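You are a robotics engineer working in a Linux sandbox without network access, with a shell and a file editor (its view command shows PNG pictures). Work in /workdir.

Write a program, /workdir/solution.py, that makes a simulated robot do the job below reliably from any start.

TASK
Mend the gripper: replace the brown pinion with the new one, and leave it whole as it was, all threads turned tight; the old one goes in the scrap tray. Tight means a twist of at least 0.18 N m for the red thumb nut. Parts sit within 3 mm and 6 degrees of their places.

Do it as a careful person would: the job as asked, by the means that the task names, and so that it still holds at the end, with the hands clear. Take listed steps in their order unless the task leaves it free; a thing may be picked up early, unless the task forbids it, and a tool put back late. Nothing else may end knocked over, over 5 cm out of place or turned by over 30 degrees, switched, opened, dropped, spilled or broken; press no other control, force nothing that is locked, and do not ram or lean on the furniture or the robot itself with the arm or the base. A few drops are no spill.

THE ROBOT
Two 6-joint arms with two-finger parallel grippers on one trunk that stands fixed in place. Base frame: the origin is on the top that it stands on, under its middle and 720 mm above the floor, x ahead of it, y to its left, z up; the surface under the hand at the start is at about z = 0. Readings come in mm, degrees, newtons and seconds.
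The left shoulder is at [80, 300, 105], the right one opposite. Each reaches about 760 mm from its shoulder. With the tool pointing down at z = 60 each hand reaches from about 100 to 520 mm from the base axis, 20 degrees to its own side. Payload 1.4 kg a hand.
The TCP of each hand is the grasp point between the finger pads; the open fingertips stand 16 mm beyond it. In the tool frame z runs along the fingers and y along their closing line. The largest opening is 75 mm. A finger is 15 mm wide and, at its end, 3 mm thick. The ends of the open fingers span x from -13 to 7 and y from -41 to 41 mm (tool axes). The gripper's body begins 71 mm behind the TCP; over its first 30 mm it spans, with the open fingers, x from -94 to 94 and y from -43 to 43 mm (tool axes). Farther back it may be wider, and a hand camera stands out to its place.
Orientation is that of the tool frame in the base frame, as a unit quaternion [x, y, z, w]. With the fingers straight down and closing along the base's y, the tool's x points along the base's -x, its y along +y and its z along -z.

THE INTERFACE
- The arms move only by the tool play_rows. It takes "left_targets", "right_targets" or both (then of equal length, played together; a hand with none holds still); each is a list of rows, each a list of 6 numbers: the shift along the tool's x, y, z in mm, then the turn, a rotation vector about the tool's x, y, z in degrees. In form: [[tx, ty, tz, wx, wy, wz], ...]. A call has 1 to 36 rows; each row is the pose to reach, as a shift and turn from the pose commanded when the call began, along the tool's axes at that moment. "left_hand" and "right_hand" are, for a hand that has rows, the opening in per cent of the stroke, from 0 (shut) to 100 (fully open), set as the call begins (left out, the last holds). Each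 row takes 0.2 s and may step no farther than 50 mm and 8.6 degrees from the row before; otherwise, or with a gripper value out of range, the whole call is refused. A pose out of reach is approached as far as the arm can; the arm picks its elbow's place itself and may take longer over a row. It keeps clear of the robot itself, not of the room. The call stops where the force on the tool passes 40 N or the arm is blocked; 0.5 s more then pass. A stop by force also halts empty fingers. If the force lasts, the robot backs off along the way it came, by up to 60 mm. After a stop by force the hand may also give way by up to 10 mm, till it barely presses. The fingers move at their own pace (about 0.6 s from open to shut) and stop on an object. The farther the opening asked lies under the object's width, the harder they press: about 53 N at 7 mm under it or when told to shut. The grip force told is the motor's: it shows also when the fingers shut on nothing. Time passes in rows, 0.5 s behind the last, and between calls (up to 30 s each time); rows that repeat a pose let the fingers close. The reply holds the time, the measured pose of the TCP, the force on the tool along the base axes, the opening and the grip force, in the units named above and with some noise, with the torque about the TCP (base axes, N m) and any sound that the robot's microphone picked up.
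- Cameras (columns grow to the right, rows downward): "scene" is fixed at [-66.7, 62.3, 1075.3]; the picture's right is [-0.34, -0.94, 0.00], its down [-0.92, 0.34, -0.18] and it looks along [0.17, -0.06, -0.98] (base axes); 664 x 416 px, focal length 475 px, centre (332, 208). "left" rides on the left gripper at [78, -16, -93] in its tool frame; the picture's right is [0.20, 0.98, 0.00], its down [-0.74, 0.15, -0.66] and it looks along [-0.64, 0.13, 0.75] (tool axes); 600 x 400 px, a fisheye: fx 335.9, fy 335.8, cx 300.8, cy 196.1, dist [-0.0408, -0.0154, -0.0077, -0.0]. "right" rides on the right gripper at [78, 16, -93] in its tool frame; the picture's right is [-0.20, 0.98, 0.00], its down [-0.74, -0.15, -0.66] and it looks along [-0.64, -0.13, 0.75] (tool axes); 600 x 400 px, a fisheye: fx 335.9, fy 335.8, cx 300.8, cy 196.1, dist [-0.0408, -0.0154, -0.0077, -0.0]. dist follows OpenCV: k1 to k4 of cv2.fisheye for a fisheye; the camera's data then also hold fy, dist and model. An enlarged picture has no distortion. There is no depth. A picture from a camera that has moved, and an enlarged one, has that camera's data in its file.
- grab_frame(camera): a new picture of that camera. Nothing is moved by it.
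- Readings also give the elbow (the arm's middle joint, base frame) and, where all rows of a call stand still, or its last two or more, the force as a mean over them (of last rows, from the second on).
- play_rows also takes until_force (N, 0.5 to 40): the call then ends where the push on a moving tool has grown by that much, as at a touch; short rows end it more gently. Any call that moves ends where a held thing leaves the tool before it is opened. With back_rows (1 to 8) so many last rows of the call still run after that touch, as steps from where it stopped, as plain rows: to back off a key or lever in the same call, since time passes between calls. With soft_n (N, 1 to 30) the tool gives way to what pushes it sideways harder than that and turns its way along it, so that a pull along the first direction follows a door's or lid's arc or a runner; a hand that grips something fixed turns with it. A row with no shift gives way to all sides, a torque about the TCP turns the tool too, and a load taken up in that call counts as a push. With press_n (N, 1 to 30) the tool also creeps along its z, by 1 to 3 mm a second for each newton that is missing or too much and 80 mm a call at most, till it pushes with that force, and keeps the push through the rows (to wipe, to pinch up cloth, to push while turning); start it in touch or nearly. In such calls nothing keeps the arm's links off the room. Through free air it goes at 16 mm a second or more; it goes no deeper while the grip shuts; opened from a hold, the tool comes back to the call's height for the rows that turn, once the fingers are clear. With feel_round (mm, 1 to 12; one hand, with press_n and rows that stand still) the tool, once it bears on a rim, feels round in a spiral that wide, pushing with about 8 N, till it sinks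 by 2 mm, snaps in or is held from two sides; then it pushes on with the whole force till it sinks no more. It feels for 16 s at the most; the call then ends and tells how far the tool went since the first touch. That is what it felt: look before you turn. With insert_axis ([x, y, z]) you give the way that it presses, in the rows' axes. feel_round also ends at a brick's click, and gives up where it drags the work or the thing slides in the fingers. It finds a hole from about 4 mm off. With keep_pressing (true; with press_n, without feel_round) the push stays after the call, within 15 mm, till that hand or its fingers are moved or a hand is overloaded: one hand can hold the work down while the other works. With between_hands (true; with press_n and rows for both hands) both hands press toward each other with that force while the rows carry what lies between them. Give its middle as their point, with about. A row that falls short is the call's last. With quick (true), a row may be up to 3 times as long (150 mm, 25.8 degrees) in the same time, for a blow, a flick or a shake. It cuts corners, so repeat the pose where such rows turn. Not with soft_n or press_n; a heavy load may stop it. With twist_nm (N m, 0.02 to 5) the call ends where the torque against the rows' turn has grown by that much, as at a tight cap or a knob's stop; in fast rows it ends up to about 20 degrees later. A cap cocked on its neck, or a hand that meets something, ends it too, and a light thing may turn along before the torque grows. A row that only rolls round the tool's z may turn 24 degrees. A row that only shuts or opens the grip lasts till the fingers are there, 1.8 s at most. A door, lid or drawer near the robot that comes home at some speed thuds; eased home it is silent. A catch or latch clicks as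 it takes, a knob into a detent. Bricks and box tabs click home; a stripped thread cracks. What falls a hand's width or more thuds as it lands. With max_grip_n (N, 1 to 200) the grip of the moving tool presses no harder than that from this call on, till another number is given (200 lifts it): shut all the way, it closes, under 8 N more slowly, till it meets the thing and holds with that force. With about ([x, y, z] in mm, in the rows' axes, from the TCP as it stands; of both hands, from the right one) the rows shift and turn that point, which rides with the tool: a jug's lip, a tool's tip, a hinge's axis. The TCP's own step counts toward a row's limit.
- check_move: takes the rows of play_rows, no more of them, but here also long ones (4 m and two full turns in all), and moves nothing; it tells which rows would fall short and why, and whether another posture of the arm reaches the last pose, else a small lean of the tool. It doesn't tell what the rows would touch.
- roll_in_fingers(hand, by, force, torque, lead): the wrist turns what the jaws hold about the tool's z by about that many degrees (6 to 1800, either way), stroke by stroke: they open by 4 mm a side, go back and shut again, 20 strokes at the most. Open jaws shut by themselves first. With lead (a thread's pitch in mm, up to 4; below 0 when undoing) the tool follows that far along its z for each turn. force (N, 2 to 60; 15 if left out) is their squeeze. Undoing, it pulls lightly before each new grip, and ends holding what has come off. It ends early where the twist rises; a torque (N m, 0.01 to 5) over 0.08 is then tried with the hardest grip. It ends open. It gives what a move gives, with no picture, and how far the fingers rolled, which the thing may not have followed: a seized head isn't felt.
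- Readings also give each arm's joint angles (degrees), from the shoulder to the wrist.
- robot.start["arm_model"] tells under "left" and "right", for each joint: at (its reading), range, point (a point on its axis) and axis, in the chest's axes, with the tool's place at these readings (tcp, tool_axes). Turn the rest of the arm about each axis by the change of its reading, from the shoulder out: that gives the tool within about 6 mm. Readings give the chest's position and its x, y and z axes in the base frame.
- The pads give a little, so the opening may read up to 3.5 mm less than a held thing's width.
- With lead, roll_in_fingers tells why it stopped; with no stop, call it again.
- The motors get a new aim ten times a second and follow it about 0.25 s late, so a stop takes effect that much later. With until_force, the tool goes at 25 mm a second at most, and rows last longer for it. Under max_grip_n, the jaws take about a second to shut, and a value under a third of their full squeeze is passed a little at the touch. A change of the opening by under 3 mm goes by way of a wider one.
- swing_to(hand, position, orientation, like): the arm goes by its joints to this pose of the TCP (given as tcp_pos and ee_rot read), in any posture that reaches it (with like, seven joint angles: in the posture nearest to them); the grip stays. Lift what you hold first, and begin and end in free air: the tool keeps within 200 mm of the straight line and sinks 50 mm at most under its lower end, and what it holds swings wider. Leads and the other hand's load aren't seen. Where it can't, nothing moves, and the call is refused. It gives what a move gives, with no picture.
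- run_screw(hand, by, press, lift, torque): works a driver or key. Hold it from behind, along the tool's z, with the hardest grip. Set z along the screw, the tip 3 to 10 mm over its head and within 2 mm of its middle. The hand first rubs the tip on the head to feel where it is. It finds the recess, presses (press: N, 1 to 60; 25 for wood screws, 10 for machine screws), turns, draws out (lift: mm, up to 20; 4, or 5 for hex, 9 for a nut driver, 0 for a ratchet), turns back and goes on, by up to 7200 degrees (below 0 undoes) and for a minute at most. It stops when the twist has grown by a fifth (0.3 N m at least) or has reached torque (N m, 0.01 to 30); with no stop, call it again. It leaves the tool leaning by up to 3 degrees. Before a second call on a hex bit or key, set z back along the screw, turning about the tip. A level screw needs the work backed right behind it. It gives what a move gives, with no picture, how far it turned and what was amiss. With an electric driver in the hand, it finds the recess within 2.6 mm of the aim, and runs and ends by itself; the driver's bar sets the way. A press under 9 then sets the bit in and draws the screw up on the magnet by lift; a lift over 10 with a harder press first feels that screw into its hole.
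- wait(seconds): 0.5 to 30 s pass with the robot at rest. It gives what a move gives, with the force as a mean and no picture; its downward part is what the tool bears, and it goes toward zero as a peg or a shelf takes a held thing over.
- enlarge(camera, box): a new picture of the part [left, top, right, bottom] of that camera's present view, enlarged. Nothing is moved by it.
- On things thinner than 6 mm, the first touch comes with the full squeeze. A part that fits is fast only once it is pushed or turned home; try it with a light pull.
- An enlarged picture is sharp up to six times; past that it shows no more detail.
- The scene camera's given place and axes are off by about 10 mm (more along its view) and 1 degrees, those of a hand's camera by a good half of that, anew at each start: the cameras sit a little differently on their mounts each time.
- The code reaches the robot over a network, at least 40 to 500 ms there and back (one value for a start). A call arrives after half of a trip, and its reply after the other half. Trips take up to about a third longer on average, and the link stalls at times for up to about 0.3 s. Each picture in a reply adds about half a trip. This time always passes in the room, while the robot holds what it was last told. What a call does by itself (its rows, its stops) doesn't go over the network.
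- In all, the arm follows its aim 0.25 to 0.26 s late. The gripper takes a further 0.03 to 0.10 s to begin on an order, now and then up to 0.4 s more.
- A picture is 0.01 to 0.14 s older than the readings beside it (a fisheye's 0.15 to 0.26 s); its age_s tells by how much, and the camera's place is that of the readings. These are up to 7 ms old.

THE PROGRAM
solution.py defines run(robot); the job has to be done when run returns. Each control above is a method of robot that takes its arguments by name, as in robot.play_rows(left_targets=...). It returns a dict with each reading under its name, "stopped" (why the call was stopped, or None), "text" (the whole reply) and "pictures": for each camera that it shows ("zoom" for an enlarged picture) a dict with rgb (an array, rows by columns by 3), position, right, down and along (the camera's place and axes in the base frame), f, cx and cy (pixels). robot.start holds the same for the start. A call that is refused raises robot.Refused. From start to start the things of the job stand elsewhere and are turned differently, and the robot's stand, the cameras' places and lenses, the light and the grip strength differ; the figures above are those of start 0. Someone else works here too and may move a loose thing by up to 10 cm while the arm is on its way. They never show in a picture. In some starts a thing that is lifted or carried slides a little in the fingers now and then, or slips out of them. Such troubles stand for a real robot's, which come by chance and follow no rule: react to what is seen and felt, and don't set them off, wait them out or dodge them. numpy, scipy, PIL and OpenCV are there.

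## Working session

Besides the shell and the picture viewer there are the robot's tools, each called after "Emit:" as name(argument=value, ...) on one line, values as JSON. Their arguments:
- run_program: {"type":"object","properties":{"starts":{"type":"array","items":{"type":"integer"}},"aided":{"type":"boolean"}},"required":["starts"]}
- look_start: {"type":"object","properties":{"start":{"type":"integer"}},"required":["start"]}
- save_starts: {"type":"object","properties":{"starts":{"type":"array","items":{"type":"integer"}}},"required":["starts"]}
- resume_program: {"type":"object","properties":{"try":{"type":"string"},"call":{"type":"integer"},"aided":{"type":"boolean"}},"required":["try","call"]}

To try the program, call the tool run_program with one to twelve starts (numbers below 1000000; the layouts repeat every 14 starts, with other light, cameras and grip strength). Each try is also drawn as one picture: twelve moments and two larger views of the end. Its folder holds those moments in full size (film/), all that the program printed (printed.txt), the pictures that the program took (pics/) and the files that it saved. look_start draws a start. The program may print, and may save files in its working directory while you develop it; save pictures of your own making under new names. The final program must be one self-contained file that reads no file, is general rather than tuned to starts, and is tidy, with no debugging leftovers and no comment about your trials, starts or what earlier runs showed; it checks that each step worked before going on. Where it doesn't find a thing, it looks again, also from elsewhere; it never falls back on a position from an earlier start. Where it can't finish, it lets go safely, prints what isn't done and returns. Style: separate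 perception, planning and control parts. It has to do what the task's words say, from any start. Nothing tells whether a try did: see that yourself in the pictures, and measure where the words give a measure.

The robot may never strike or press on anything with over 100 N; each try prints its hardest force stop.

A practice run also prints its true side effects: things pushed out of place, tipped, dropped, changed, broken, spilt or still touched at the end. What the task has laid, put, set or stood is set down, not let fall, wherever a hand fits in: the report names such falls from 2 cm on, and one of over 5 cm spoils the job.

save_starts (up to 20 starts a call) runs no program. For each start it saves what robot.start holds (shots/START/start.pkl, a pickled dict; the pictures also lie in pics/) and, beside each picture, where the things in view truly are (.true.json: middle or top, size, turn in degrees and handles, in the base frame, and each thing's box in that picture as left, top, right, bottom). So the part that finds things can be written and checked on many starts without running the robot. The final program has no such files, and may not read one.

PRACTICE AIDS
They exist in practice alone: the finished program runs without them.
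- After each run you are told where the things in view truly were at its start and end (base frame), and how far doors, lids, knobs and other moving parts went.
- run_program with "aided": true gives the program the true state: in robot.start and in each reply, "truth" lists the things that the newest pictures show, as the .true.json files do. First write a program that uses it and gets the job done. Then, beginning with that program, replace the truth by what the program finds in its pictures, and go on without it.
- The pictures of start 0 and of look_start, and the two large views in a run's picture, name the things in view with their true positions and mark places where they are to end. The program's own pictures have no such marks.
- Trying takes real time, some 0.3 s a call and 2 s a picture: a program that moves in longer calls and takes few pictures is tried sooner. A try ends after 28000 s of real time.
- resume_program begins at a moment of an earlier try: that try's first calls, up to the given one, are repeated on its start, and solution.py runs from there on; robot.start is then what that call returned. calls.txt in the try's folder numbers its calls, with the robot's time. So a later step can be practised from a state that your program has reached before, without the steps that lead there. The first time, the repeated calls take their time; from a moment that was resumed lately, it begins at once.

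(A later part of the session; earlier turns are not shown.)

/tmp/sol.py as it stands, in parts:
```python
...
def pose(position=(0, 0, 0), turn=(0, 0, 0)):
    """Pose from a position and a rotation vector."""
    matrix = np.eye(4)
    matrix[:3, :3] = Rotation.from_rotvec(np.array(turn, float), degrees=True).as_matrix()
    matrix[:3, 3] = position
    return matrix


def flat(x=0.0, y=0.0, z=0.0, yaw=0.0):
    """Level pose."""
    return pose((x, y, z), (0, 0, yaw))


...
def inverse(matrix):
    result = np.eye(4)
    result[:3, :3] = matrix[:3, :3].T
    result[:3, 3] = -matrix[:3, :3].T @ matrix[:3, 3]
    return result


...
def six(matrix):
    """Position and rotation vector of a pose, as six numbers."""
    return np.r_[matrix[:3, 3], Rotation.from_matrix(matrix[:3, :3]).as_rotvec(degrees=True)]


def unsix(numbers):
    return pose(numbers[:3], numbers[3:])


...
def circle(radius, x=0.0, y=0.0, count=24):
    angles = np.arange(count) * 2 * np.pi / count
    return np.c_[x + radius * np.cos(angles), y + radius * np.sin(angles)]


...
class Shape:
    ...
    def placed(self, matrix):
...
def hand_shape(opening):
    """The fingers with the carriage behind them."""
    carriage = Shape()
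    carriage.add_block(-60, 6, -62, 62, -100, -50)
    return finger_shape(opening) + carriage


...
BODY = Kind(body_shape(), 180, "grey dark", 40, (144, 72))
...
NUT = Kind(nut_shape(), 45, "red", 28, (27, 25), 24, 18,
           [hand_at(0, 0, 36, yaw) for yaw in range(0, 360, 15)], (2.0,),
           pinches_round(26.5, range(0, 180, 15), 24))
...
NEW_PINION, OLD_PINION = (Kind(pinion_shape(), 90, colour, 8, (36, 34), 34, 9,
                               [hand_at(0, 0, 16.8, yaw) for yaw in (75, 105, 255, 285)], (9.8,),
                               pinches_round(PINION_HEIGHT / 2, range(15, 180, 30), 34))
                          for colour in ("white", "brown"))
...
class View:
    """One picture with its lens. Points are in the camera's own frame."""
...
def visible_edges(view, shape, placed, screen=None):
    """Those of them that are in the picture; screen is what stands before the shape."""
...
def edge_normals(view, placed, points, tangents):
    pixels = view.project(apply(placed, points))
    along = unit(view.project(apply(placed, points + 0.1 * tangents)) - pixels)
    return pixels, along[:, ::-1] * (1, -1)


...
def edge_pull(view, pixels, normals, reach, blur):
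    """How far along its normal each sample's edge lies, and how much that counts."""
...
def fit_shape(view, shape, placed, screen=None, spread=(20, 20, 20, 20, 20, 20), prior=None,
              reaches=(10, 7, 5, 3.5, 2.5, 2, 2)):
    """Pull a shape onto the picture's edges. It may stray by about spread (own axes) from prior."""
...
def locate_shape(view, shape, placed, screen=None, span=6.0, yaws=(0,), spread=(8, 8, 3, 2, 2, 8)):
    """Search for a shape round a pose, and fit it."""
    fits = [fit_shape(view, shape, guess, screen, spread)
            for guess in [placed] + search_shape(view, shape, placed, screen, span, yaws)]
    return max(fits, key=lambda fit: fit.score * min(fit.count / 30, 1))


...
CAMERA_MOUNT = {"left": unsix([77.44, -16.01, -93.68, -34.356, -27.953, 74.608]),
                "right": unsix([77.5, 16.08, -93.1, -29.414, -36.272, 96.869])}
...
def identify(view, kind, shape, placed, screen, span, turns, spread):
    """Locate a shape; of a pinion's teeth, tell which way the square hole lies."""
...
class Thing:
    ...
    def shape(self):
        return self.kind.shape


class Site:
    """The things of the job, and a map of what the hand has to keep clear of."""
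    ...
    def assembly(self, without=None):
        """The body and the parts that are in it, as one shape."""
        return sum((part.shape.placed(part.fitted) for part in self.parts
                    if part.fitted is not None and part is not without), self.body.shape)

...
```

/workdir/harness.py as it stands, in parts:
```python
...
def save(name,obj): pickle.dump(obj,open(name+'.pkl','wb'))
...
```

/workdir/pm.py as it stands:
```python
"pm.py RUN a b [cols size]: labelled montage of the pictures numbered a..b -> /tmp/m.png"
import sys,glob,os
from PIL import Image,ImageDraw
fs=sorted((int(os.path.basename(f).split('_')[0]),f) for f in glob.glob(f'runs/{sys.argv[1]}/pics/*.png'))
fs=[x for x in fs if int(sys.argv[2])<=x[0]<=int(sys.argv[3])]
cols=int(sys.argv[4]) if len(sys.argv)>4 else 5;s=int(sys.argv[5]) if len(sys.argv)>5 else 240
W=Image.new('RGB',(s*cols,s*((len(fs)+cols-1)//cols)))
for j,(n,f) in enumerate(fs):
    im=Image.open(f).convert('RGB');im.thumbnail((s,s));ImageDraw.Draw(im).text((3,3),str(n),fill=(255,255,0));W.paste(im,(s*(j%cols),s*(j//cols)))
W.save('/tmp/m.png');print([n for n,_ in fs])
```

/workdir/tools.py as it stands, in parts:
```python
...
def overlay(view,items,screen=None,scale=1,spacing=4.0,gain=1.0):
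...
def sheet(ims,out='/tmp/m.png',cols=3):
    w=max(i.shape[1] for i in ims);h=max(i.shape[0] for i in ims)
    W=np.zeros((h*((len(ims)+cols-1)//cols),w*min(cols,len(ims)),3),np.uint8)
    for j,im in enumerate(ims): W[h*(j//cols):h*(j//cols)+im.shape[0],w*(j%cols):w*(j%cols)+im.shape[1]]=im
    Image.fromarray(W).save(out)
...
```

View /tmp/m.png

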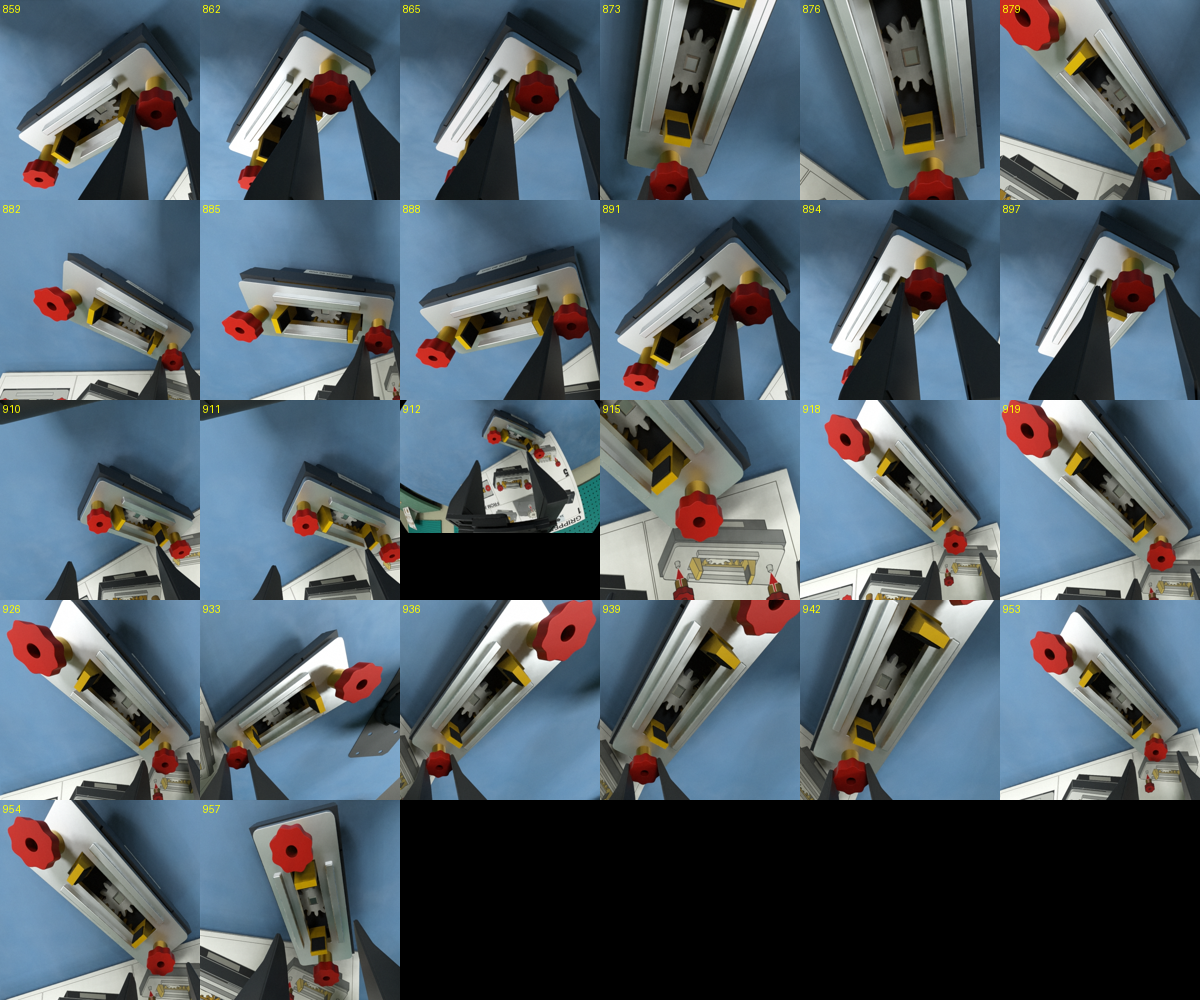

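```bash
cd /workdir && python pm.py 035_start114 756 869 7 171
```

```text
[756, 759, 762, 765, 768, 774, 777, 781, 784, 792, 793, 796, 799, 800, 803, 806, 807, 810, 813, 814, 817, 820, 821, 825, 828, 831, 834, 835, 838, 841, 844, 845, 852, 859, 862, 869]
```

View /tmp/m.png

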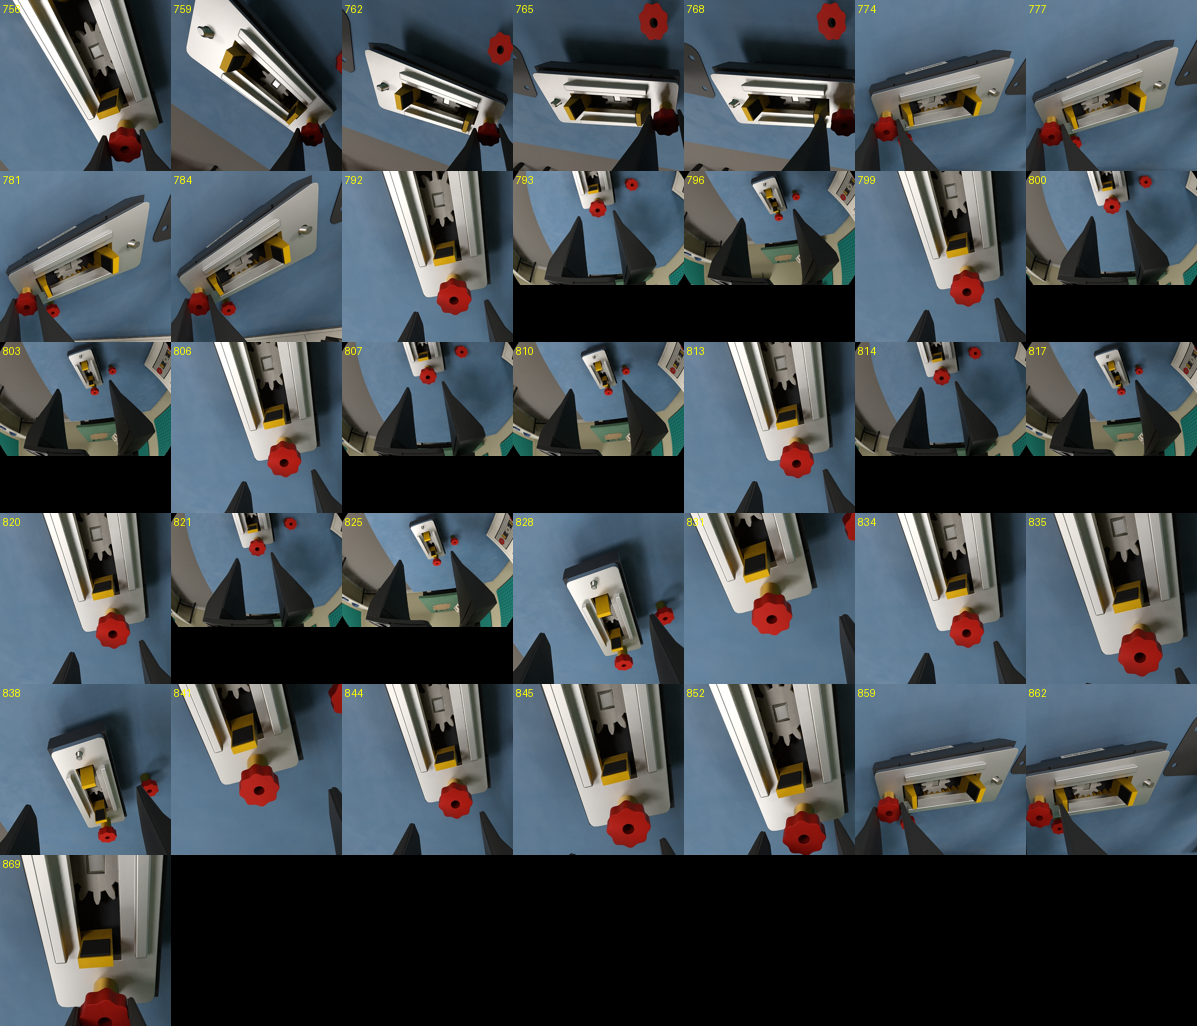

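```bash
cd /workdir && cat src/c_view.py; cat runs/035_start114/pics/792_zoom.json; cat show.py | head -40
```

```text
from b_parts import *  # DEV


# =============================================================================
# Perception: pictures and the fitting of shapes to them
# =============================================================================

# Bounds of log(red / green), of log(blue / green) and of the brightness.
COLOURS = {"bench": ((-0.7, -0.14), (0.07, 0.45), (42, 999)), "red": ((0.65, 9), (-9, 9), (25, 999)),
           "yellow": ((0.05, 0.5), (-9, -0.95), (40, 999)), "brown": ((0.1, 0.62), (-0.95, -0.35), (25, 999)),
           "white": ((-0.14, 0.2), (-0.3, 0.08), (105, 999)), "grey": ((-0.16, 0.2), (-0.3, 0.25), (0, 999)),
           "dark": ((-0.16, 0.2), (-0.3, 0.25), (0, 85)), "light": ((-0.16, 0.2), (-0.3, 0.25), (92, 999)),
           "sheen": ((-0.6, -0.16), (-0.3, 0.04), (45, 999))}


class View:
    """One picture with its lens. Points are in the camera's own frame."""

    def __init__(self, picture):
        self.rgb = np.ascontiguousarray(picture["rgb"], np.uint8)
        self.size = np.array(self.rgb.shape[1::-1])
        self.focal = np.array([picture["f"], picture.get("fy", picture["f"])], float)
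        self.centre = np.array([picture["cx"], picture["cy"]], float) - 0.5
        self.dist = np.array(picture["dist"], float) if picture.get("model") == "fisheye" else None
        self.given = np.eye(4)
        axes = np.array([picture["right"], picture["down"], picture["along"]], float).T
        self.given[:3, :3] = Rotation.from_matrix(axes).as_matrix()
        self.given[:3, 3] = picture["position"]
        self.forget()

    def forget(self):
        """Drop the working copies of the picture."""
        self._slopes, self._edge_maps, self._masks = {}, {}, {}

    def _bend(self, angle):
        return angle * (1 + sum(k * angle ** (2 * i + 2) for i, k in enumerate(self.dist)))

    def project(self, points):
        points = np.asarray(points, float)
        if self.dist is None:
            plane = points[..., :2] / np.maximum(points[..., 2:], 1e-3)
        else:
            radius = np.maximum(np.linalg.norm(points[..., :2], axis=-1, keepdims=True), 1e-9)
            plane = points[..., :2] / radius * self._bend(np.minimum(np.arctan2(radius, points[..., 2:]), 1.3))
        return plane * self.focal + self.centre

    def rays(self, pixels):
        plane = (np.asarray(pixels, float) - self.centre) / self.focal
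        if self.dist is None:
            return unit(np.concatenate([plane, np.ones_like(plane[..., :1])], -1))
        radius = np.maximum(np.linalg.norm(plane, axis=-1, keepdims=True), 1e-9)
        table = np.linspace(0, 1.3, 400)
        angle = np.interp(radius, self._bend(table), table)
        return np.concatenate([plane / radius * np.sin(angle), np.cos(angle)], -1)

    def contains(self, pixels, margin=0):
        return ((pixels >= margin) & (pixels <= self.size - 1 - margin)).all(-1)

    def mask(self, colour):
        """Which pixels have a colour."""
        if colour not in self._masks:
            red, green, blue = cv2.split(cv2.GaussianBlur(self.rgb.astype(np.float32), (0, 0), 0.8) + 4)
            measures = np.log(red / green), np.log(blue / green), (red + green + blue) / 3
            mask = np.all([(least < measure) & (measure < most)
                           for measure, (least, most) in zip(measures, COLOURS[colour])], 0)
            if colour == "bench" and mask.any():
                mask &= measures[2] > 0.45 * np.median(measures[2][mask])
            self._masks[colour] = mask
        return self._masks[colour]

    def shows(self, colour, points):
        """At which of these points the picture has a colour."""
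        pixels = self.project(points)
        columns, rows = np.clip(np.round(pixels).astype(int), 0, self.size - 1).T
        return self.mask(colour)[rows, columns] & self.contains(pixels) & (points[:, 2] > 0)

    def stencil(self, colours):
        """The same view, showing only where the picture has these colours and where the bench's."""
        layers = np.any([self.mask(colour) for colour in colours], 0), self.mask(colours[-1]), self.mask("bench")
        result = copy.copy(self)
        result.rgb = (np.dstack(layers) * (20, 30, 50) + 100).astype(np.uint8)
        result.forget()
        return result

    def slopes(self, blur):
        """Colour gradients along x and y, raised where the picture is dark."""
        if blur not in self._slopes:
            image = cv2.GaussianBlur(self.rgb.astype(np.float32), (0, 0), blur)
            gain = blur / np.sqrt(cv2.blur(image.mean(2), (25, 25)) + 8)[..., None]
            self._slopes[blur] = [cv2.Sobel(image, cv2.CV_32F, 1 - i, i) * gain for i in (0, 1)]
        return self._slopes[blur]

    def edge_maps(self, slack):
        """For eight directions, how clear an edge across that direction lies within slack pixels."""
        if slack not in self._edge_maps:
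            along_x, along_y = self.slopes(1.2)
            power = np.stack([((along_x * np.cos(angle) + along_y * np.sin(angle)) ** 2).sum(2)
                              for angle in np.arange(8, dtype=np.float32) * np.float32(np.pi / 8)], 2)
            most = power.max(2, keepdims=True)
            maps = most / (most + 3.0 ** 2) * (power / (most + 1e-6)) ** 3
            disc = cv2.getStructuringElement(cv2.MORPH_ELLIPSE, (2 * slack + 1, 2 * slack + 1))
            maps = cv2.GaussianBlur(cv2.dilate(maps, disc), (0, 0), 0.6 * slack + 0.3)
            self._edge_maps[slack] = maps - 0.6 * maps.mean(2, keepdims=True)
        return self._edge_maps[slack]

    def edge_strength(self, pixels, normals, blur):
        """Contrast across the normals, averaged over a short stretch of edge; pixels is N x M x 2."""
        along = normals[:, None, ::-1] * (1, -1)
        total = 0
        for shift in (-2.0, 0.0, 2.0):
            spots = (pixels + along * shift).astype(np.float32)
            for slope, part in zip(self.slopes(blur), normals.T):
                total = total + cv2.remap(slope, spots, None, cv2.INTER_LINEAR) * part[:, None, None]
        return np.linalg.norm(total, axis=2) / 3


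def open_edges(view, shape, placed, spacing=7.0):
    """Points and tangents along the edges that a shape turns to the camera, about spacing pixels apart."""
    eye = inverse(placed)[:3, 3]
    scale = view.focal[0] / np.linalg.norm(shape.corners.mean(0) - eye)
    points, tangents = shape.points(*shape.samples(eye, spacing / scale))
    keep = ~shape.hides(eye, points)
    return points[keep], tangents[keep]


def visible_edges(view, shape, placed, screen=None):
    """Those of them that are in the picture; screen is what stands before the shape."""
    points, tangents = open_edges(view, shape, placed)
    seen = apply(placed, points)
    keep = view.contains(view.project(seen), 3) & (seen[:, 2] > 5)
    if screen is not None:
        keep &= ~screen.hides(np.zeros(3), seen, grow=0.6)
    return points[keep], tangents[keep]


def edge_normals(view, placed, points, tangents):
    pixels = view.project(apply(placed, points))
    along = unit(view.project(apply(placed, points + 0.1 * tangents)) - pixels)
    return pixels, along[:, ::-1] * (1, -1)


def contour(view, shape, placed, screen):
    """The edges at which a shape stands out against what is behind it, as a shape of their own."""
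    points, tangents = visible_edges(view, shape, placed, screen)
    pixels, normals = edge_normals(view, placed, points, tangents)
    eye = inverse(placed)[:3, 3]
    sides = [shape.hides(eye, apply(inverse(placed), 1000 * view.rays(pixels + normals * gap))) for gap in (-5, 5)]
    points, tangents = points[sides[0] != sides[1]], tangents[sides[0] != sides[1]]
    half = tangents * 3.5 * np.linalg.norm(eye) / view.focal[0]
    result = Shape()
    result.add_edges(points - half, points + half, unit(eye - points), unit(eye - points))
    result.corners = shape.corners
    return result


def edge_candidates(view, pixels, normals, reach, blur):
    """Offsets and strengths of the best three picture edges along each normal."""
    steps = np.arange(-np.ceil(reach) - 1, np.ceil(reach) + 2)
    strength = view.edge_strength(pixels[:, None] + normals[:, None] * steps[:, None], normals, blur)
    left, middle, right = strength[:, :-2], strength[:, 1:-1], strength[:, 2:]
    peak = np.where((middle >= left) & (middle > right), middle, 0.0)
    offset = steps[1:-1] + 0.5 * (left - right) / np.minimum(left - 2 * middle + right, -1e-6) * (peak > 0)
    best = np.argsort(-peak, axis=1)[:, :3]
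    return np.take_along_axis(offset, best, 1), np.take_along_axis(peak, best, 1)


def edge_pull(view, pixels, normals, reach, blur):
    """How far along its normal each sample's edge lies, and how much that counts."""
    offset, strength = edge_candidates(view, pixels, normals, reach, blur)
    trust = strength ** 2 / (strength ** 2 + 2.5 ** 2) * np.sqrt(strength / (strength[:, :1] + 1e-6))
    trust = trust * np.clip(1 - (offset / (reach + 0.5)) ** 2, 0, 1) ** 2
    best = np.argmax(trust, axis=1)[:, None]
    return np.take_along_axis(offset, best, 1)[:, 0], np.take_along_axis(trust, best, 1)[:, 0]


class Fit:
    """A shape's pose in the camera's frame, how well its edges were met and how sure the pose is."""

    def __init__(self, placed, score, count, information):
        self.placed, self.score, self.count, self.information = placed, score, count, information


def fit_shape(view, shape, placed, screen=None, spread=(20, 20, 20, 20, 20, 20), prior=None,
              reaches=(10, 7, 5, 3.5, 2.5, 2, 2)):
    """Pull a shape onto the picture's edges. It may stray by about spread (own axes) from prior."""
    prior = placed if prior is None else prior
    stiffness = np.diag(1 / np.asarray(spread, float) ** 2)
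    nudges = [unsix(row * 0.01) for row in np.eye(6)]
    score, count, information = 0.0, 0, np.zeros((6, 6))
    for reach in reaches:
        points, tangents = visible_edges(view, shape, placed, screen)
        count = len(points)
        if count < 8:
            return Fit(placed, 0.0, count, np.zeros((6, 6)))
        for _ in range(2):
            pixels, normals = edge_normals(view, placed, points, tangents)
            offset, trust = edge_pull(view, pixels, normals, reach, 2.0 if reach > 6 else 1.2)
            jacobian = np.stack([((view.project(apply(placed @ nudge, points)) - pixels) * normals).sum(1)
                                 for nudge in nudges], axis=1) / 0.01
            stray, step = six(inverse(prior) @ placed), np.zeros(6)
            for _ in range(4):
                weight = trust / (1 + ((offset - jacobian @ step) / (0.3 * reach)) ** 2) / (0.75 * reach) ** 2
                information = jacobian.T @ (jacobian * weight[:, None])
                step = np.linalg.solve(information + stiffness, jacobian.T @ (weight * offset) - stiffness @ stray)
            placed = placed @ unsix(step)
        score = float(trust.mean())
    return Fit(placed, score, count, information)


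def search_shape(view, shape, placed, screen, span, yaws, most=4):
    """The likeliest poses of a shape within span of placed, in its own xy plane, at the given turns."""
    pixel = np.linalg.norm(apply(placed, shape.corners.mean(0))) / view.focal[0]
    step = max(span / 11, 3 * pixel)
    marks = np.arange(-np.ceil(span / step), np.ceil(span / step) + 1) * step
    shifts = np.stack(np.meshgrid(marks, marks, [0.0]), -1).reshape(-1, 3)
    maps = view.edge_maps(int(np.clip(round(0.5 * step / pixel), 2, 9)))
    found = []
    for yaw in yaws:
        turned = placed @ flat(yaw=yaw)
        points, tangents = visible_edges(view, shape, turned, screen)
        if len(points) < 8:
            continue
        every = len(points) // 200 + 1
        points, tangents = points[::every], tangents[::every]
        normals = edge_normals(view, turned, points, tangents)[1]
        direction = np.round(np.arctan2(normals[:, 1], normals[:, 0]) * 8 / np.pi).astype(int) % 8
        pixels = view.project(apply(turned, points) + (shifts @ placed[:3, :3].T)[:, None])
        columns, rows = np.clip(np.round(pixels).astype(int), 0, view.size - 1).transpose(2, 0, 1)
        scores = (maps[rows, columns, direction] * view.contains(pixels)).mean(1)
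        grid = scores.reshape(len(marks), -1).astype(np.float32)
        peaks = np.flatnonzero(grid == cv2.dilate(grid, np.ones((3, 3), np.uint8)))
        found += [(scores[i], *shifts[i, :2], yaw) for i in peaks[np.argsort(-scores[peaks])[:most]]]
    return [placed @ flat(x, y, 0, yaw) for _, x, y, yaw in sorted(found, reverse=True)[:most]]


def locate_shape(view, shape, placed, screen=None, span=6.0, yaws=(0,), spread=(8, 8, 3, 2, 2, 8)):
    """Search for a shape round a pose, and fit it."""
    fits = [fit_shape(view, shape, guess, screen, spread)
            for guess in [placed] + search_shape(view, shape, placed, screen, span, yaws)]
    return max(fits, key=lambda fit: fit.score * min(fit.count / 30, 1))
{"position": [88.4, -502.8, 217.6], "right": [0.9995, 0.0324, -0.0074], "down": [0.0293, -0.7546, 0.6556], "along": [0.0157, -0.6554, -0.7551], "f": 662.6, "cx": 399.1, "cy": 569.2, "age_s": 0.235}"show.py RUN n1 n2 ... : overlays of the traced views at these call numbers (a-b for ranges)"
from harness import *
from tools import *
import k_job
want=set()
for a in sys.argv[2:]:
    lo,_,hi=a.partition('-');want|=set(range(int(lo),int(hi or lo)+1))
by={}
with open(f'runs/{sys.argv[1]}/views.pkl','rb') as f:
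    while True:
        try: d=pickle.load(f)
        except EOFError: break
        if d['n'] in want: by.setdefault(d['n'],[]).append(d)
ims=[];size=600 if len(by)<=2 else 400 if len(by)<=9 else 300
for n,L in by.items():
    im=overlay(L[0]['view'],[i for d in L for i in d['items']],hand_shape(L[0]['w']).placed(inverse(L[0]['mount'])),gain=1.4) if 0 else overlay(L[0]['view'],[i for d in L for i in d['items']],k_job.hand_shape(L[0]['w']).placed(inverse(L[0]['mount'])),gain=1.4,scale=size/600 if 0 else 1)
    k=size/max(im.shape[:2]);im=cv2.resize(im,None,fx=k,fy=k,interpolation=cv2.INTER_AREA);cv2.putText(im,'%d %s'%(n,L[0]['kind']),(4,14),0,.45,(255,255,0),1);ims.append(im)
sheet(ims,'/tmp/m.png',1200//size)
```

```bash
cd /workdir && sed -n 1,213p src/b_parts.py; sed -n 58,80p src/e_finding.py
```

```text
from a_geometry import *  # DEV


# =============================================================================
# The parts. The gripper's frame has its origin on the bench under the pinion, x toward a stud.
# =============================================================================

FLOOR = 28.0
SHAFT_TOP = 38.0
RIM = 44.95
STUD_X = 58.0
STUD_TOP = 61.0
PINION_HEIGHT = 9.7
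JAW_HEIGHT = 47.85
COVER_FOOT = 45.0
COVER_TOP = 53.0
NUT_HEIGHT = 31.8
PAD = 11.0      # along the tool's z, the middle of the fingertips' hold
TRAY_FLOOR = 4.0


@functools.lru_cache(maxsize=64)
def finger_shape(opening):
    """The robot's two fingers, in the tool frame."""
    shape = Shape()
    sections = (((-5.95, 0.13, 14.4), (5.6, 0.13, 14.4), (5.6, 2.9, 14.4), (-5.95, 2.2, 14.4)),
                ((-22.5, 0.36, -5), (5.7, 1.49, -12.6), (5.7, 7.66, -12.6), (-22.5, 4, -5)),
                ((-50.8, 2.39, -36), (5.9, 2.96, -42), (5.9, 19.8, -42), (-50.8, 8, -36)))
    for side in (1, -1):
        rings = [((np.array(ring) + (0, opening / 2, 0)) * (1, side, 1))[::side] for ring in sections]
        shape.add_loft(rings[1], rings[0], rims="u")
        shape.add_loft(rings[2], rings[1], rims="")
    shape.sharp[:] = False
    return shape


@functools.lru_cache(maxsize=64)
def finger_points(opening):
    return finger_shape(opening).outline(4)


def hand_shape(opening):
    """The fingers with the carriage behind them."""
    carriage = Shape()
    carriage.add_block(-60, 6, -62, 62, -100, -50)
    return finger_shape(opening) + carriage


@functools.lru_cache(maxsize=64)
def hand_points(opening):
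    """Points on the underside of the hand, its camera and the wrist, in the tool frame."""
    rail = [(x, y, -71) for x in (-94, -60, -25, 10) for y in (-85, -50, -17, 17, 50, 85)]
    camera = [(x, y, -75) for x in (60, 95) for y in (-30, 0, 30)]
    wrist = [at_height(circle(65, -44, count=8), z) for z in (-170, -240)]
    return np.vstack([finger_shape(opening).corners, rail, camera, *wrist])


def nut_shape():
    shape = Shape()
    angles = np.arange(48) * 2 * np.pi / 48
    radius = 12.18 + 0.76 * np.cos(8 * angles)
    shape.add_prism(np.c_[radius * np.cos(angles), radius * np.sin(angles)], 21.25, NUT_HEIGHT, solid=False)
    shape.add_prism(circle(11.9, count=12), 21.25, NUT_HEIGHT, rims="", sides=False)
    shape.add_rim(circle(3.32), NUT_HEIGHT)
    shape.add_prism(circle(7.41), 0, 21.25, rims="l")
    return shape


def cover_shape():
    shape = Shape()
    shape.add_prism(rounded(69.08, 29.03, 5.2), 0.4, 7.6, solid=False)
    shape.add_rim(rectangle(-41.27, 41.27, -10.41, 10.41), 7.6)
    for side in (1, -1):
        shape.add_block(-66, 66, side * 10.41, side * 29.03, 0.4, 7.6)
        shape.add_block(side * 41.27, side * 69.08, -26, 26, 0.4, 7.6)
        shape.add_box(-37.86, 37.86, side * 17.89, side * 21.98, 7.6, 16.23, rims="u")
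        shape.add_rim(circle(3.7, side * STUD_X, count=16), 7.6)
    return shape


def body_shape():
    shape = Shape()
    shape.add_box(-70.1, 70.1, -32.05, 32.05, 22.9, RIM, solid=False)
    shape.add_block(-70, 70, -31.5, 31.5, 23.4, FLOOR)
    shape.add_prism(rounded(48, 27.8, 4), 2, 22.9, rims="l")
    shape.add_rim(rectangle(-42, 42, -29.8, 29.8), RIM)
    shape.add_rim(rectangle(-40.4, 40.4, -28.4, 28.4), 42.9)
    for side in (1, -1):
        end_wall = ((40.4, FLOOR), (40.4, 42.9), (42, RIM), (70.1, RIM), (70.1, FLOOR))
        side_wall = ((28.4, FLOOR), (28.4, 42.9), (29.8, RIM), (32.05, RIM), (32.05, FLOOR))
        shape.add_solid(np.array([(side * x, y, z) for x, z in end_wall for y in (-32.05, 32.05)]))
        shape.add_solid(np.array([(x, side * y, z) for y, z in side_wall for x in (-45, 45)]))
        shape.add_box(side * 33.6, side * 40.3, -12.25, 12.25, FLOOR, 35.3, rims="u")
        shape.add_prism(circle(3.05, side * STUD_X, count=16), RIM, STUD_TOP - 1, rims="")
        shape.add_prism(circle(2.0, side * STUD_X, count=16), STUD_TOP - 1, STUD_TOP, rims="u", sides=False)
    foot, shoulder, tip = (at_height(rectangle(-half, half, -half, half), z)
                           for half, z in ((4, FLOOR), (4, 35.5), (3.06, SHAFT_TOP)))
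    shape.add_loft(foot, shoulder, rims="l")
    shape.add_loft(shoulder, tip)
    return shape


def pinion_shape():
    shape = Shape()
    tooth = np.array([(11.8, -1.89), (15, -1.67), (17.38, -0.64), (17.38, 0.64), (15, 1.67), (11.8, 1.89)])
    teeth = [apply(flat(yaw=30 * i), at_height(tooth, 0))[:, :2] for i in range(12)]
    for outline in teeth + [circle(11.8, count=12)]:
        shape.add_prism(outline, 0, PINION_HEIGHT, rims="", sides=False)
    shape.add_prism(np.vstack(teeth), 0, PINION_HEIGHT, solid=False)
    shape.add_rim(rectangle(-4.32, 4.32, -4.32, 4.32), PINION_HEIGHT)
    return shape


def jaw_shape():
    """A jaw, with the pinion's axis as its origin when it stands fully open."""
    shape = Shape()
    shape.add_box(-39.75, 15.3, 13.22, 28.1, 10.3, 16.25)
    shape.add_box(-39.75, 15.3, 18, 28.1, 0, 10.3, rims="l")
    shape.add_block(-39.75, -30.1, 8, 14, 10.5, 16.25)
    foot, knee, top = (at_height(rectangle(x, -30.13, -6.03, 9.08), z)
                       for x, z in ((-39.75, 10.5), (-39.75, 24.4), (-34.8, JAW_HEIGHT)))
    shape.add_loft(foot, knee, rims="l")
    shape.add_loft(knee, top, rims="u")
    pad = np.array([(-30.13, y, z) for y, z in rectangle(-5.05, 8.14, 27.8, 47.55)])
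    shape.add_edges(pad, np.roll(pad, -1, 0), (1.0, 0, 0), (1.0, 0, 0))
    return shape


def tray_shape():
    shape = Shape()
    shape.add_prism(rounded(65, 45, 11), 0, 28, solid=False)
    for side in (1, -1):
        shape.add_block(-55, 55, side * 42, side * 45, 0, 28)
        shape.add_block(side * 62, side * 65, -35, 35, 0, 28)
    return shape


def leaflet_shape():
    """The stand that shows how the gripper is built: x points back from the middle of its front edge."""
    shape = Shape()
    shape.add_solid(np.array([(x, y, z) for x, z in ((0, 0), (135, 265), (193, 0)) for y in (-210, 210)]))
    return shape


def pinches(middle, direction, width, cost=0.0):
    """Tool poses all round a line along which the fingertips can close on a thing, each with its width and cost."""
    line = facing(middle, np.array(direction, float)) @ pose(turn=(90, 0, 0))
    return [(line @ pose(turn=(0, roll, 0)) @ flat(0, 0, -PAD, flip), width, cost)
            for roll in np.arange(0, 360, 7.5) for flip in (0, 180)]


def pinches_round(height, angles, width):
    """The same across something round."""
    return [pinch for angle in angles for pinch in pinches((0, 0, height), flat(yaw=angle)[:3, 0], width)]


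def pinches_aslant(half, height, angle, cost):
    """The same across the long edges of a plate that is tilted by an angle."""
    side, line = np.sign(angle), pose(turn=(angle, 0, 0))[:3, 1]
    width = 2 * (half * line[1] + height * abs(line[2]))
    return pinches((0, side * half, height) - side * line * width / 2, line, width, cost)


class Kind:
    """A sort of thing. A patch of one of its colours lies at that height and spans about that size."""

    def __init__(self, shape, period, colours, face, size, width=0.0, spare=0.0, grips=(), catches=(), other_grips=()):
        self.shape, self.period = shape, period     # it looks the same after a turn by its period
        self.turns = range(0, 360, period)
        self.colours, self.face, self.size = colours.split(), face, size
        self.tints = self.colours   # all that may show on it, the most telling last
        self.width = width          # between the fingers
        self.spare = spare          # opening beyond the width, on the fingers' way round it
        self.opening = width + spare
        self.grips = grips          # tool poses in the thing's frame that serve in the gripper too
        self.catches = catches      # heights over its seat at which it meets something on the way in
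        self.other_grips = other_grips      # with their widths and costs, for however it lies
        self.middle = (shape.corners.max(0) + shape.corners.min(0)) / 2
        self.radius = np.linalg.norm(shape.corners - self.middle, axis=1).max()
        self.filling = np.random.default_rng(0).permutation(shape.filling(self.radius / 18))[:2000]

    def nearest(self, placed, other):
        """Of the poses that look like the first, the one that is turned least from the other."""
        return min((placed @ flat(yaw=turn) for turn in range(0, 360, self.period)),
                   key=lambda turned: angle_between(turned, other))


LEAFLET = leaflet_shape()
BODY = Kind(body_shape(), 180, "grey dark", 40, (144, 72))
BODY.tints = ["sheen", "grey", "dark"]
TRAY = Kind(tray_shape(), 180, "red", 22, (132, 92))
NUT = Kind(nut_shape(), 45, "red", 28, (27, 25), 24, 18,
           [hand_at(0, 0, 36, yaw) for yaw in range(0, 360, 15)], (2.0,),
           pinches_round(26.5, range(0, 180, 15), 24))
NUT.tints = ["yellow", "brown", "red"]
COVER = Kind(cover_shape(), 180, "grey white", 8, (140, 62), 45, 9,
             [hand_at(0, 0, 24.5, yaw) for yaw in (0, 180)], (30.5, 15.9),
             pinches((0, 0, 13), (0, 1, 0), 45) + pinches((0, 0, 4), (0, 1, 0), 58, 2)
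             + pinches((0, 19.9, 13.5), (0, 1, 0), 4.1, 6) + pinches((0, -19.9, 13.5), (0, 1, 0), 4.1, 6)
             + pinches_aslant(29, 4, 14, 5) + pinches_aslant(29, 4, -14, 5)
             + pinches((0, 20, 8.3), (0, 0, 1), 16, 9) + pinches((0, -20, 8.3), (0, 0, 1), 16, 9))
COVER.turns = [0]   # it goes back the way round that it was
COVER.tints = ["sheen", "grey", "light"]
JAW = Kind(jaw_shape(), 360, "yellow", 20, (60, 40), 14.5, 13.5,
           [hand_at(-34, 1.5, 48.4, yaw) for yaw in (180, 0)], (16.7, 9.6),
           pinches((-34, 1.5, 37.4), (0, 1, 0), 14.5) + pinches((-35, 1.5, 24), (0, 1, 0), 14.5, 2)
           + pinches((-12, 20.6, 11), (0, 1, 0), 14.5, 4) + pinches((-12, 22, 8.1), (0, 0, 1), 16, 6)
           + pinches((-12.2, 21, 10), (1, 0, 0), 55, 8) + pinches((-35, 1.5, 21), (1, 0, 0), 9, 10))
NEW_PINION, OLD_PINION = (Kind(pinion_shape(), 90, colour, 8, (36, 34), 34, 9,
                               [hand_at(0, 0, 16.8, yaw) for yaw in (75, 105, 255, 285)], (9.8,),
                               pinches_round(PINION_HEIGHT / 2, range(15, 180, 30), 34))
                          for colour in ("white", "brown"))
NEW_PINION.tints = ["grey", "light"]
    return float(np.any([view.shows(colour, points) for colour in kind.tints], 0).mean()) if len(points) else 0.0


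def merit_of(view, kind, fit, screen):
    """A fit's score, marked down where little of the thing shows, or little of its colour."""
    whole = len(open_edges(view, kind.shape, fit.placed)[0])
    return fit.score * min(fit.count / max(0.45 * whole, 30), colour_share(view, kind, fit.placed, screen) / 0.45, 1)


def identify(view, kind, shape, placed, screen, span, turns, spread):
    """Locate a shape; of a pinion's teeth, tell which way the square hole lies."""
    fit = locate_shape(view, shape, placed, screen, span, turns, spread)
    if kind in (OLD_PINION, NEW_PINION):
        turned = [fit_shape(view, shape, fit.placed @ flat(yaw=turn), screen, spread, reaches=(3, 2, 2))
                  for turn in (-30, 0, 30)]
        fit = max(turned, key=lambda other: other.score)
    return fit


class Sight:
    """A whole picture of a hand's camera, with the joint readings that place it."""

    def __init__(self, view, calibration, joints, play, opening):
```

```bash
cd /workdir && cat tools.py | head -50; cat > t41.py <<'E'
"offline: fit the body in saved pictures of a built run"
from harness import *
from tools import *
from k_job import *
import json,glob
from PIL import Image
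def load(run,n):
    f=glob.glob(f'runs/{run}/pics/{n:03d}_*.png')[0]
    d=json.load(open(f[:-4]+'.json'));d['rgb']=np.array(Image.open(f).convert('RGB'))
    return View(d)
def site_with(nuts):
    s=Site();s.old.fitted=None;s.new.fitted=s.new.seat
    for i,n in enumerate(s.nuts): n.fitted=n.seat if i in nuts else None
    return s
if __name__=='__main__':
    run=sys.argv[1];x,y,yaw=map(float,sys.argv[2].split(','));nuts=[int(c) for c in sys.argv[3]];w=float(sys.argv[4])
    s=site_with(nuts);shape=s.assembly();ims=[]
    for n in map(int,sys.argv[5:]):
        v=load(run,n);screen=hand_shape(w).placed(inverse(CAMERA_MOUNT['right']))
        g=inverse(v.given)@flat(x,y,0,yaw)
        fits=[locate_shape(v,shape,g@pose((0,0,dz),(rx,ry,0)),screen,25,range(-12,13,4),(12,12,12,4,4,8)) for dz in (-8,0,8) for rx,ry in ((0,0),(4,0),(-4,0),(0,4),(0,-4))]
        f=max(fits,key=lambda f:f.score)
        f2=identify(v,BODY,shape,f.placed,screen,14,(-10,-5,0,5,10),(8,8,5,2,2,8))
        print(n,'s%.2f n%d'%(f.score,f.count),six(v.given@f.placed),'again s%.2f'%f2.score,np.round(sorted([q.score for q in fits])[::-1][:8],2))
        im=overlay(v,[(shape,f.placed)],screen,gain=1.2);k=400/max(im.shape[:2]);ims.append(cv2.resize(im,None,fx=k,fy=k,interpolation=cv2.INTER_AREA))
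    sheet(ims,'/tmp/m.png',3)
E
python t41.py 035_start114 90,-518,-88 0 42 792 799 806 828 834 844
```

```text
import sys; sys.path.insert(0,'/workdir/src')
from scipy.optimize import least_squares
import pickle, cv2, numpy as np
from a_geometry import *
from c_view import *
from PIL import Image
np.set_printoptions(precision=2,suppress=True,linewidth=160)
def overlay(view,items,screen=None,scale=1,spacing=4.0,gain=1.0):
    im=np.clip(255*(view.rgb/255.)**(1/gain),0,255).astype(np.uint8)
    im=cv2.resize(im,None,fx=scale,fy=scale,interpolation=cv2.INTER_CUBIC)
    cols=[(0,255,0),(255,0,255),(0,255,255),(255,255,0),(255,128,0)]
    for k,(shape,T) in enumerate(items):
        p,t=visible_edges(view,shape,T,screen)
        for u in (view.project(apply(T,p))+.5)*scale-.5:
            im[int(round(u[1])),int(round(u[0]))]=cols[k%5]
            if scale>1: cv2.circle(im,(int(round(u[0])),int(round(u[1]))),1,cols[k%5],-1)
    return im
def sheet(ims,out='/tmp/m.png',cols=3):
    w=max(i.shape[1] for i in ims);h=max(i.shape[0] for i in ims)
    W=np.zeros((h*((len(ims)+cols-1)//cols),w*min(cols,len(ims)),3),np.uint8)
    for j,im in enumerate(ims): W[h*(j//cols):h*(j//cols)+im.shape[0],w*(j%cols):w*(j%cols)+im.shape[1]]=im
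    Image.fromarray(W).save(out)
def rectify(view,T,z,xr,yr,s=6,grid=5,gain=1.0,plane='xy'):
    xs=np.arange(xr[0],xr[1],1/s);ys=np.arange(yr[1],yr[0],-1/s)
    X,Y=np.meshgrid(xs,ys);Z=np.full_like(X,z)
    P={'xy':np.stack([X,Y,Z],-1),'xz':np.stack([X,Z,Y],-1),'yz':np.stack([Z,X,Y],-1)}[plane]
    uv=view.project(apply(T,P)).astype(np.float32)
    im=cv2.remap(view.rgb,uv,None,cv2.INTER_CUBIC)
    im=np.clip(255*(im/255.)**(1/gain),0,255).astype(np.uint8)
    if grid:
        for x in np.arange(np.ceil(xr[0]/grid)*grid,xr[1],grid):
            for y in np.arange(np.ceil(yr[0]/grid)*grid,yr[1],grid):
                u=(int(round((x-xr[0])*s)),int(round((yr[1]-y)*s)));cv2.circle(im,u,1 if (x%(2*grid) or y%(2*grid)) else 2,(0,255,0),-1)
            if x%(2*grid)==0: cv2.putText(im,f'{x:.0f}',(int((x-xr[0])*s)-8,12),0,.4,(255,255,0),1)
        for y in np.arange(np.ceil(yr[0]/grid)*grid,yr[1],grid):
            if y%(2*grid)==0: cv2.putText(im,f'{y:.0f}',(0,int((yr[1]-y)*s)+4),0,.4,(255,255,0),1)
    return im
def load(run):
    L=pickle.load(open(f'/workdir/runs/{run}/log.pkl','rb'));out=[];last=None
    for l in L:
        if l['kind']=='move': last=l['r']
        else:
            v=View(list(l['r']['pictures'].values())[0]);v.reading=last;v.truth=l['r'].get('truth');out.append(v)
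    return out
def tpose(truth,name,k=0):
    t=[t for t in truth if t['name']==name][k];return flat(t['centre'][0],t['centre'][1],0,t['yaw'])
def fit_dims(build,P,free,obs,reaches=(8,6,4,3,2,2),fixed_pose=(),verbose=True,prior=3.0):
    """build(P)->dict name->Shape ; obs: list of [view,name,T,screen]; refines P[free] and every T"""
    P=dict(P);P0=dict(P)
    nud=[unsix(r*0.01) for r in np.eye(6)]
792 s0.58 n735 [  74.   -521.13   10.44   -1.61    0.38  -77.48] again s0.58 [0.58 0.58 0.58 0.56 0.52 0.46 0.39 0.38]
799 s0.59 n672 [  74.55 -522.1    10.01   -1.84    0.26  -77.35] again s0.59 [0.59 0.58 0.58 0.58 0.55 0.52 0.46 0.42]
806 s0.59 n665 [  75.72 -522.36   10.12   -1.81    0.36  -77.07] again s0.59 [0.59 0.58 0.58 0.58 0.57 0.5  0.48 0.4 ]
828 s0.72 n676 [  77.34 -521.02   10.95   -1.37   -0.11  -77.17] again s0.71 [0.72 0.72 0.71 0.71 0.71 0.71 0.71 0.71]
834 s0.58 n664 [  75.49 -521.77    9.9    -1.74    0.4   -77.14] again s0.58 [0.58 0.58 0.57 0.56 0.51 0.41 0.39 0.37]
844 s0.60 n663 [  75.3  -522.22    9.99   -1.68    0.3   -77.09] again s0.60 [0.6  0.59 0.59 0.57 0.57 0.53 0.4  0.4 ]
```

View /tmp/m.png

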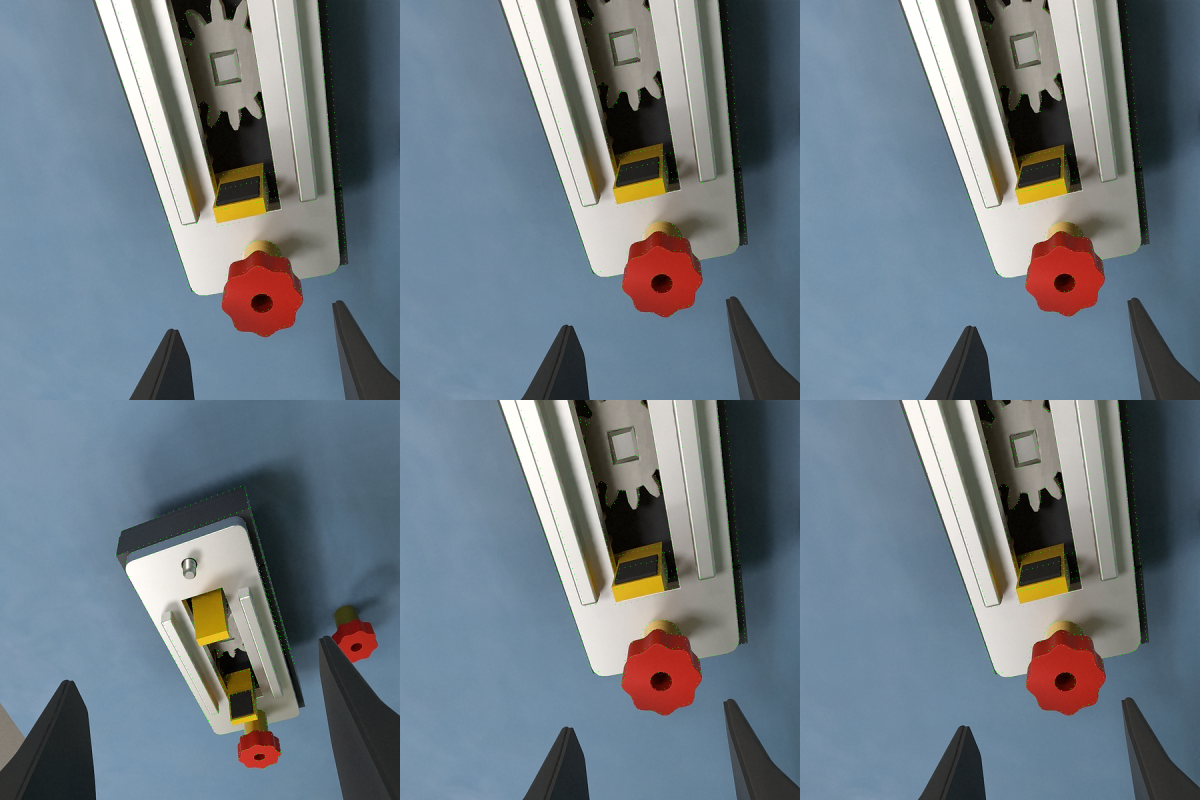

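```bash
cd /workdir && cat > t42.py <<'E'
from t41 import *
run='035_start114';v=load(run,792);s=site_with([0]);screen=hand_shape(42).placed(inverse(CAMERA_MOUNT['right']))
shape=s.assembly()
T=inverse(v.given)@unsix(np.array([74,-521.13,10.44,-1.61,.38,-77.48]))
f=fit_shape(v,shape,T,screen,(8,8,5,2,2,8))
print(f.score,f.count,v.size)
im=cv2.resize(v.rgb,None,fx=1.5,fy=1.5,interpolation=cv2.INTER_CUBIC)
p,t=visible_edges(v,shape,f.placed,screen);px,nm=edge_normals(v,f.placed,p,t);off,tr=edge_pull(v,px,nm,2,1.2)
for u,q in zip((px+.5)*1.5,tr): cv2.circle(im,(int(u[0]),int(u[1])),2,(0,255,0) if q>.5 else (255,0,255),-1)
Image.fromarray(im).save('/tmp/m.png')
for part in (s.cover,*s.jaws,s.new,s.nuts[0]):
    sc=screen+s.assembly(part).placed(f.placed)
    g=identify(v,part.kind,part.shape,f.placed@part.fitted,sc,3,(-15,0,15) if part.kind in (NUT,NEW_PINION) else (0,),(2,2,2,2,2,15))
    print(part.name,'%.2f'%g.score,g.count,six(inverse(f.placed@part.fitted)@g.placed))
E
python t42.py
```

```text
0.5769942042977296 737 [600 600]
cover 0.79 317 [-0.04  0.    0.16  0.02  0.14  0.01]
jaw 0.00 0 [0. 0. 0. 0. 0. 0.]
jaw 0.78 72 [ 1.03 -0.24  0.14 -0.5   0.09  0.93]
new pinion 0.87 79 [ 0.04  0.37  0.49  0.4  -0.62 -2.5 ]
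thumb nut 0.91 102 [-0.07  0.71  0.67  0.78 -0.06 -5.03]
```

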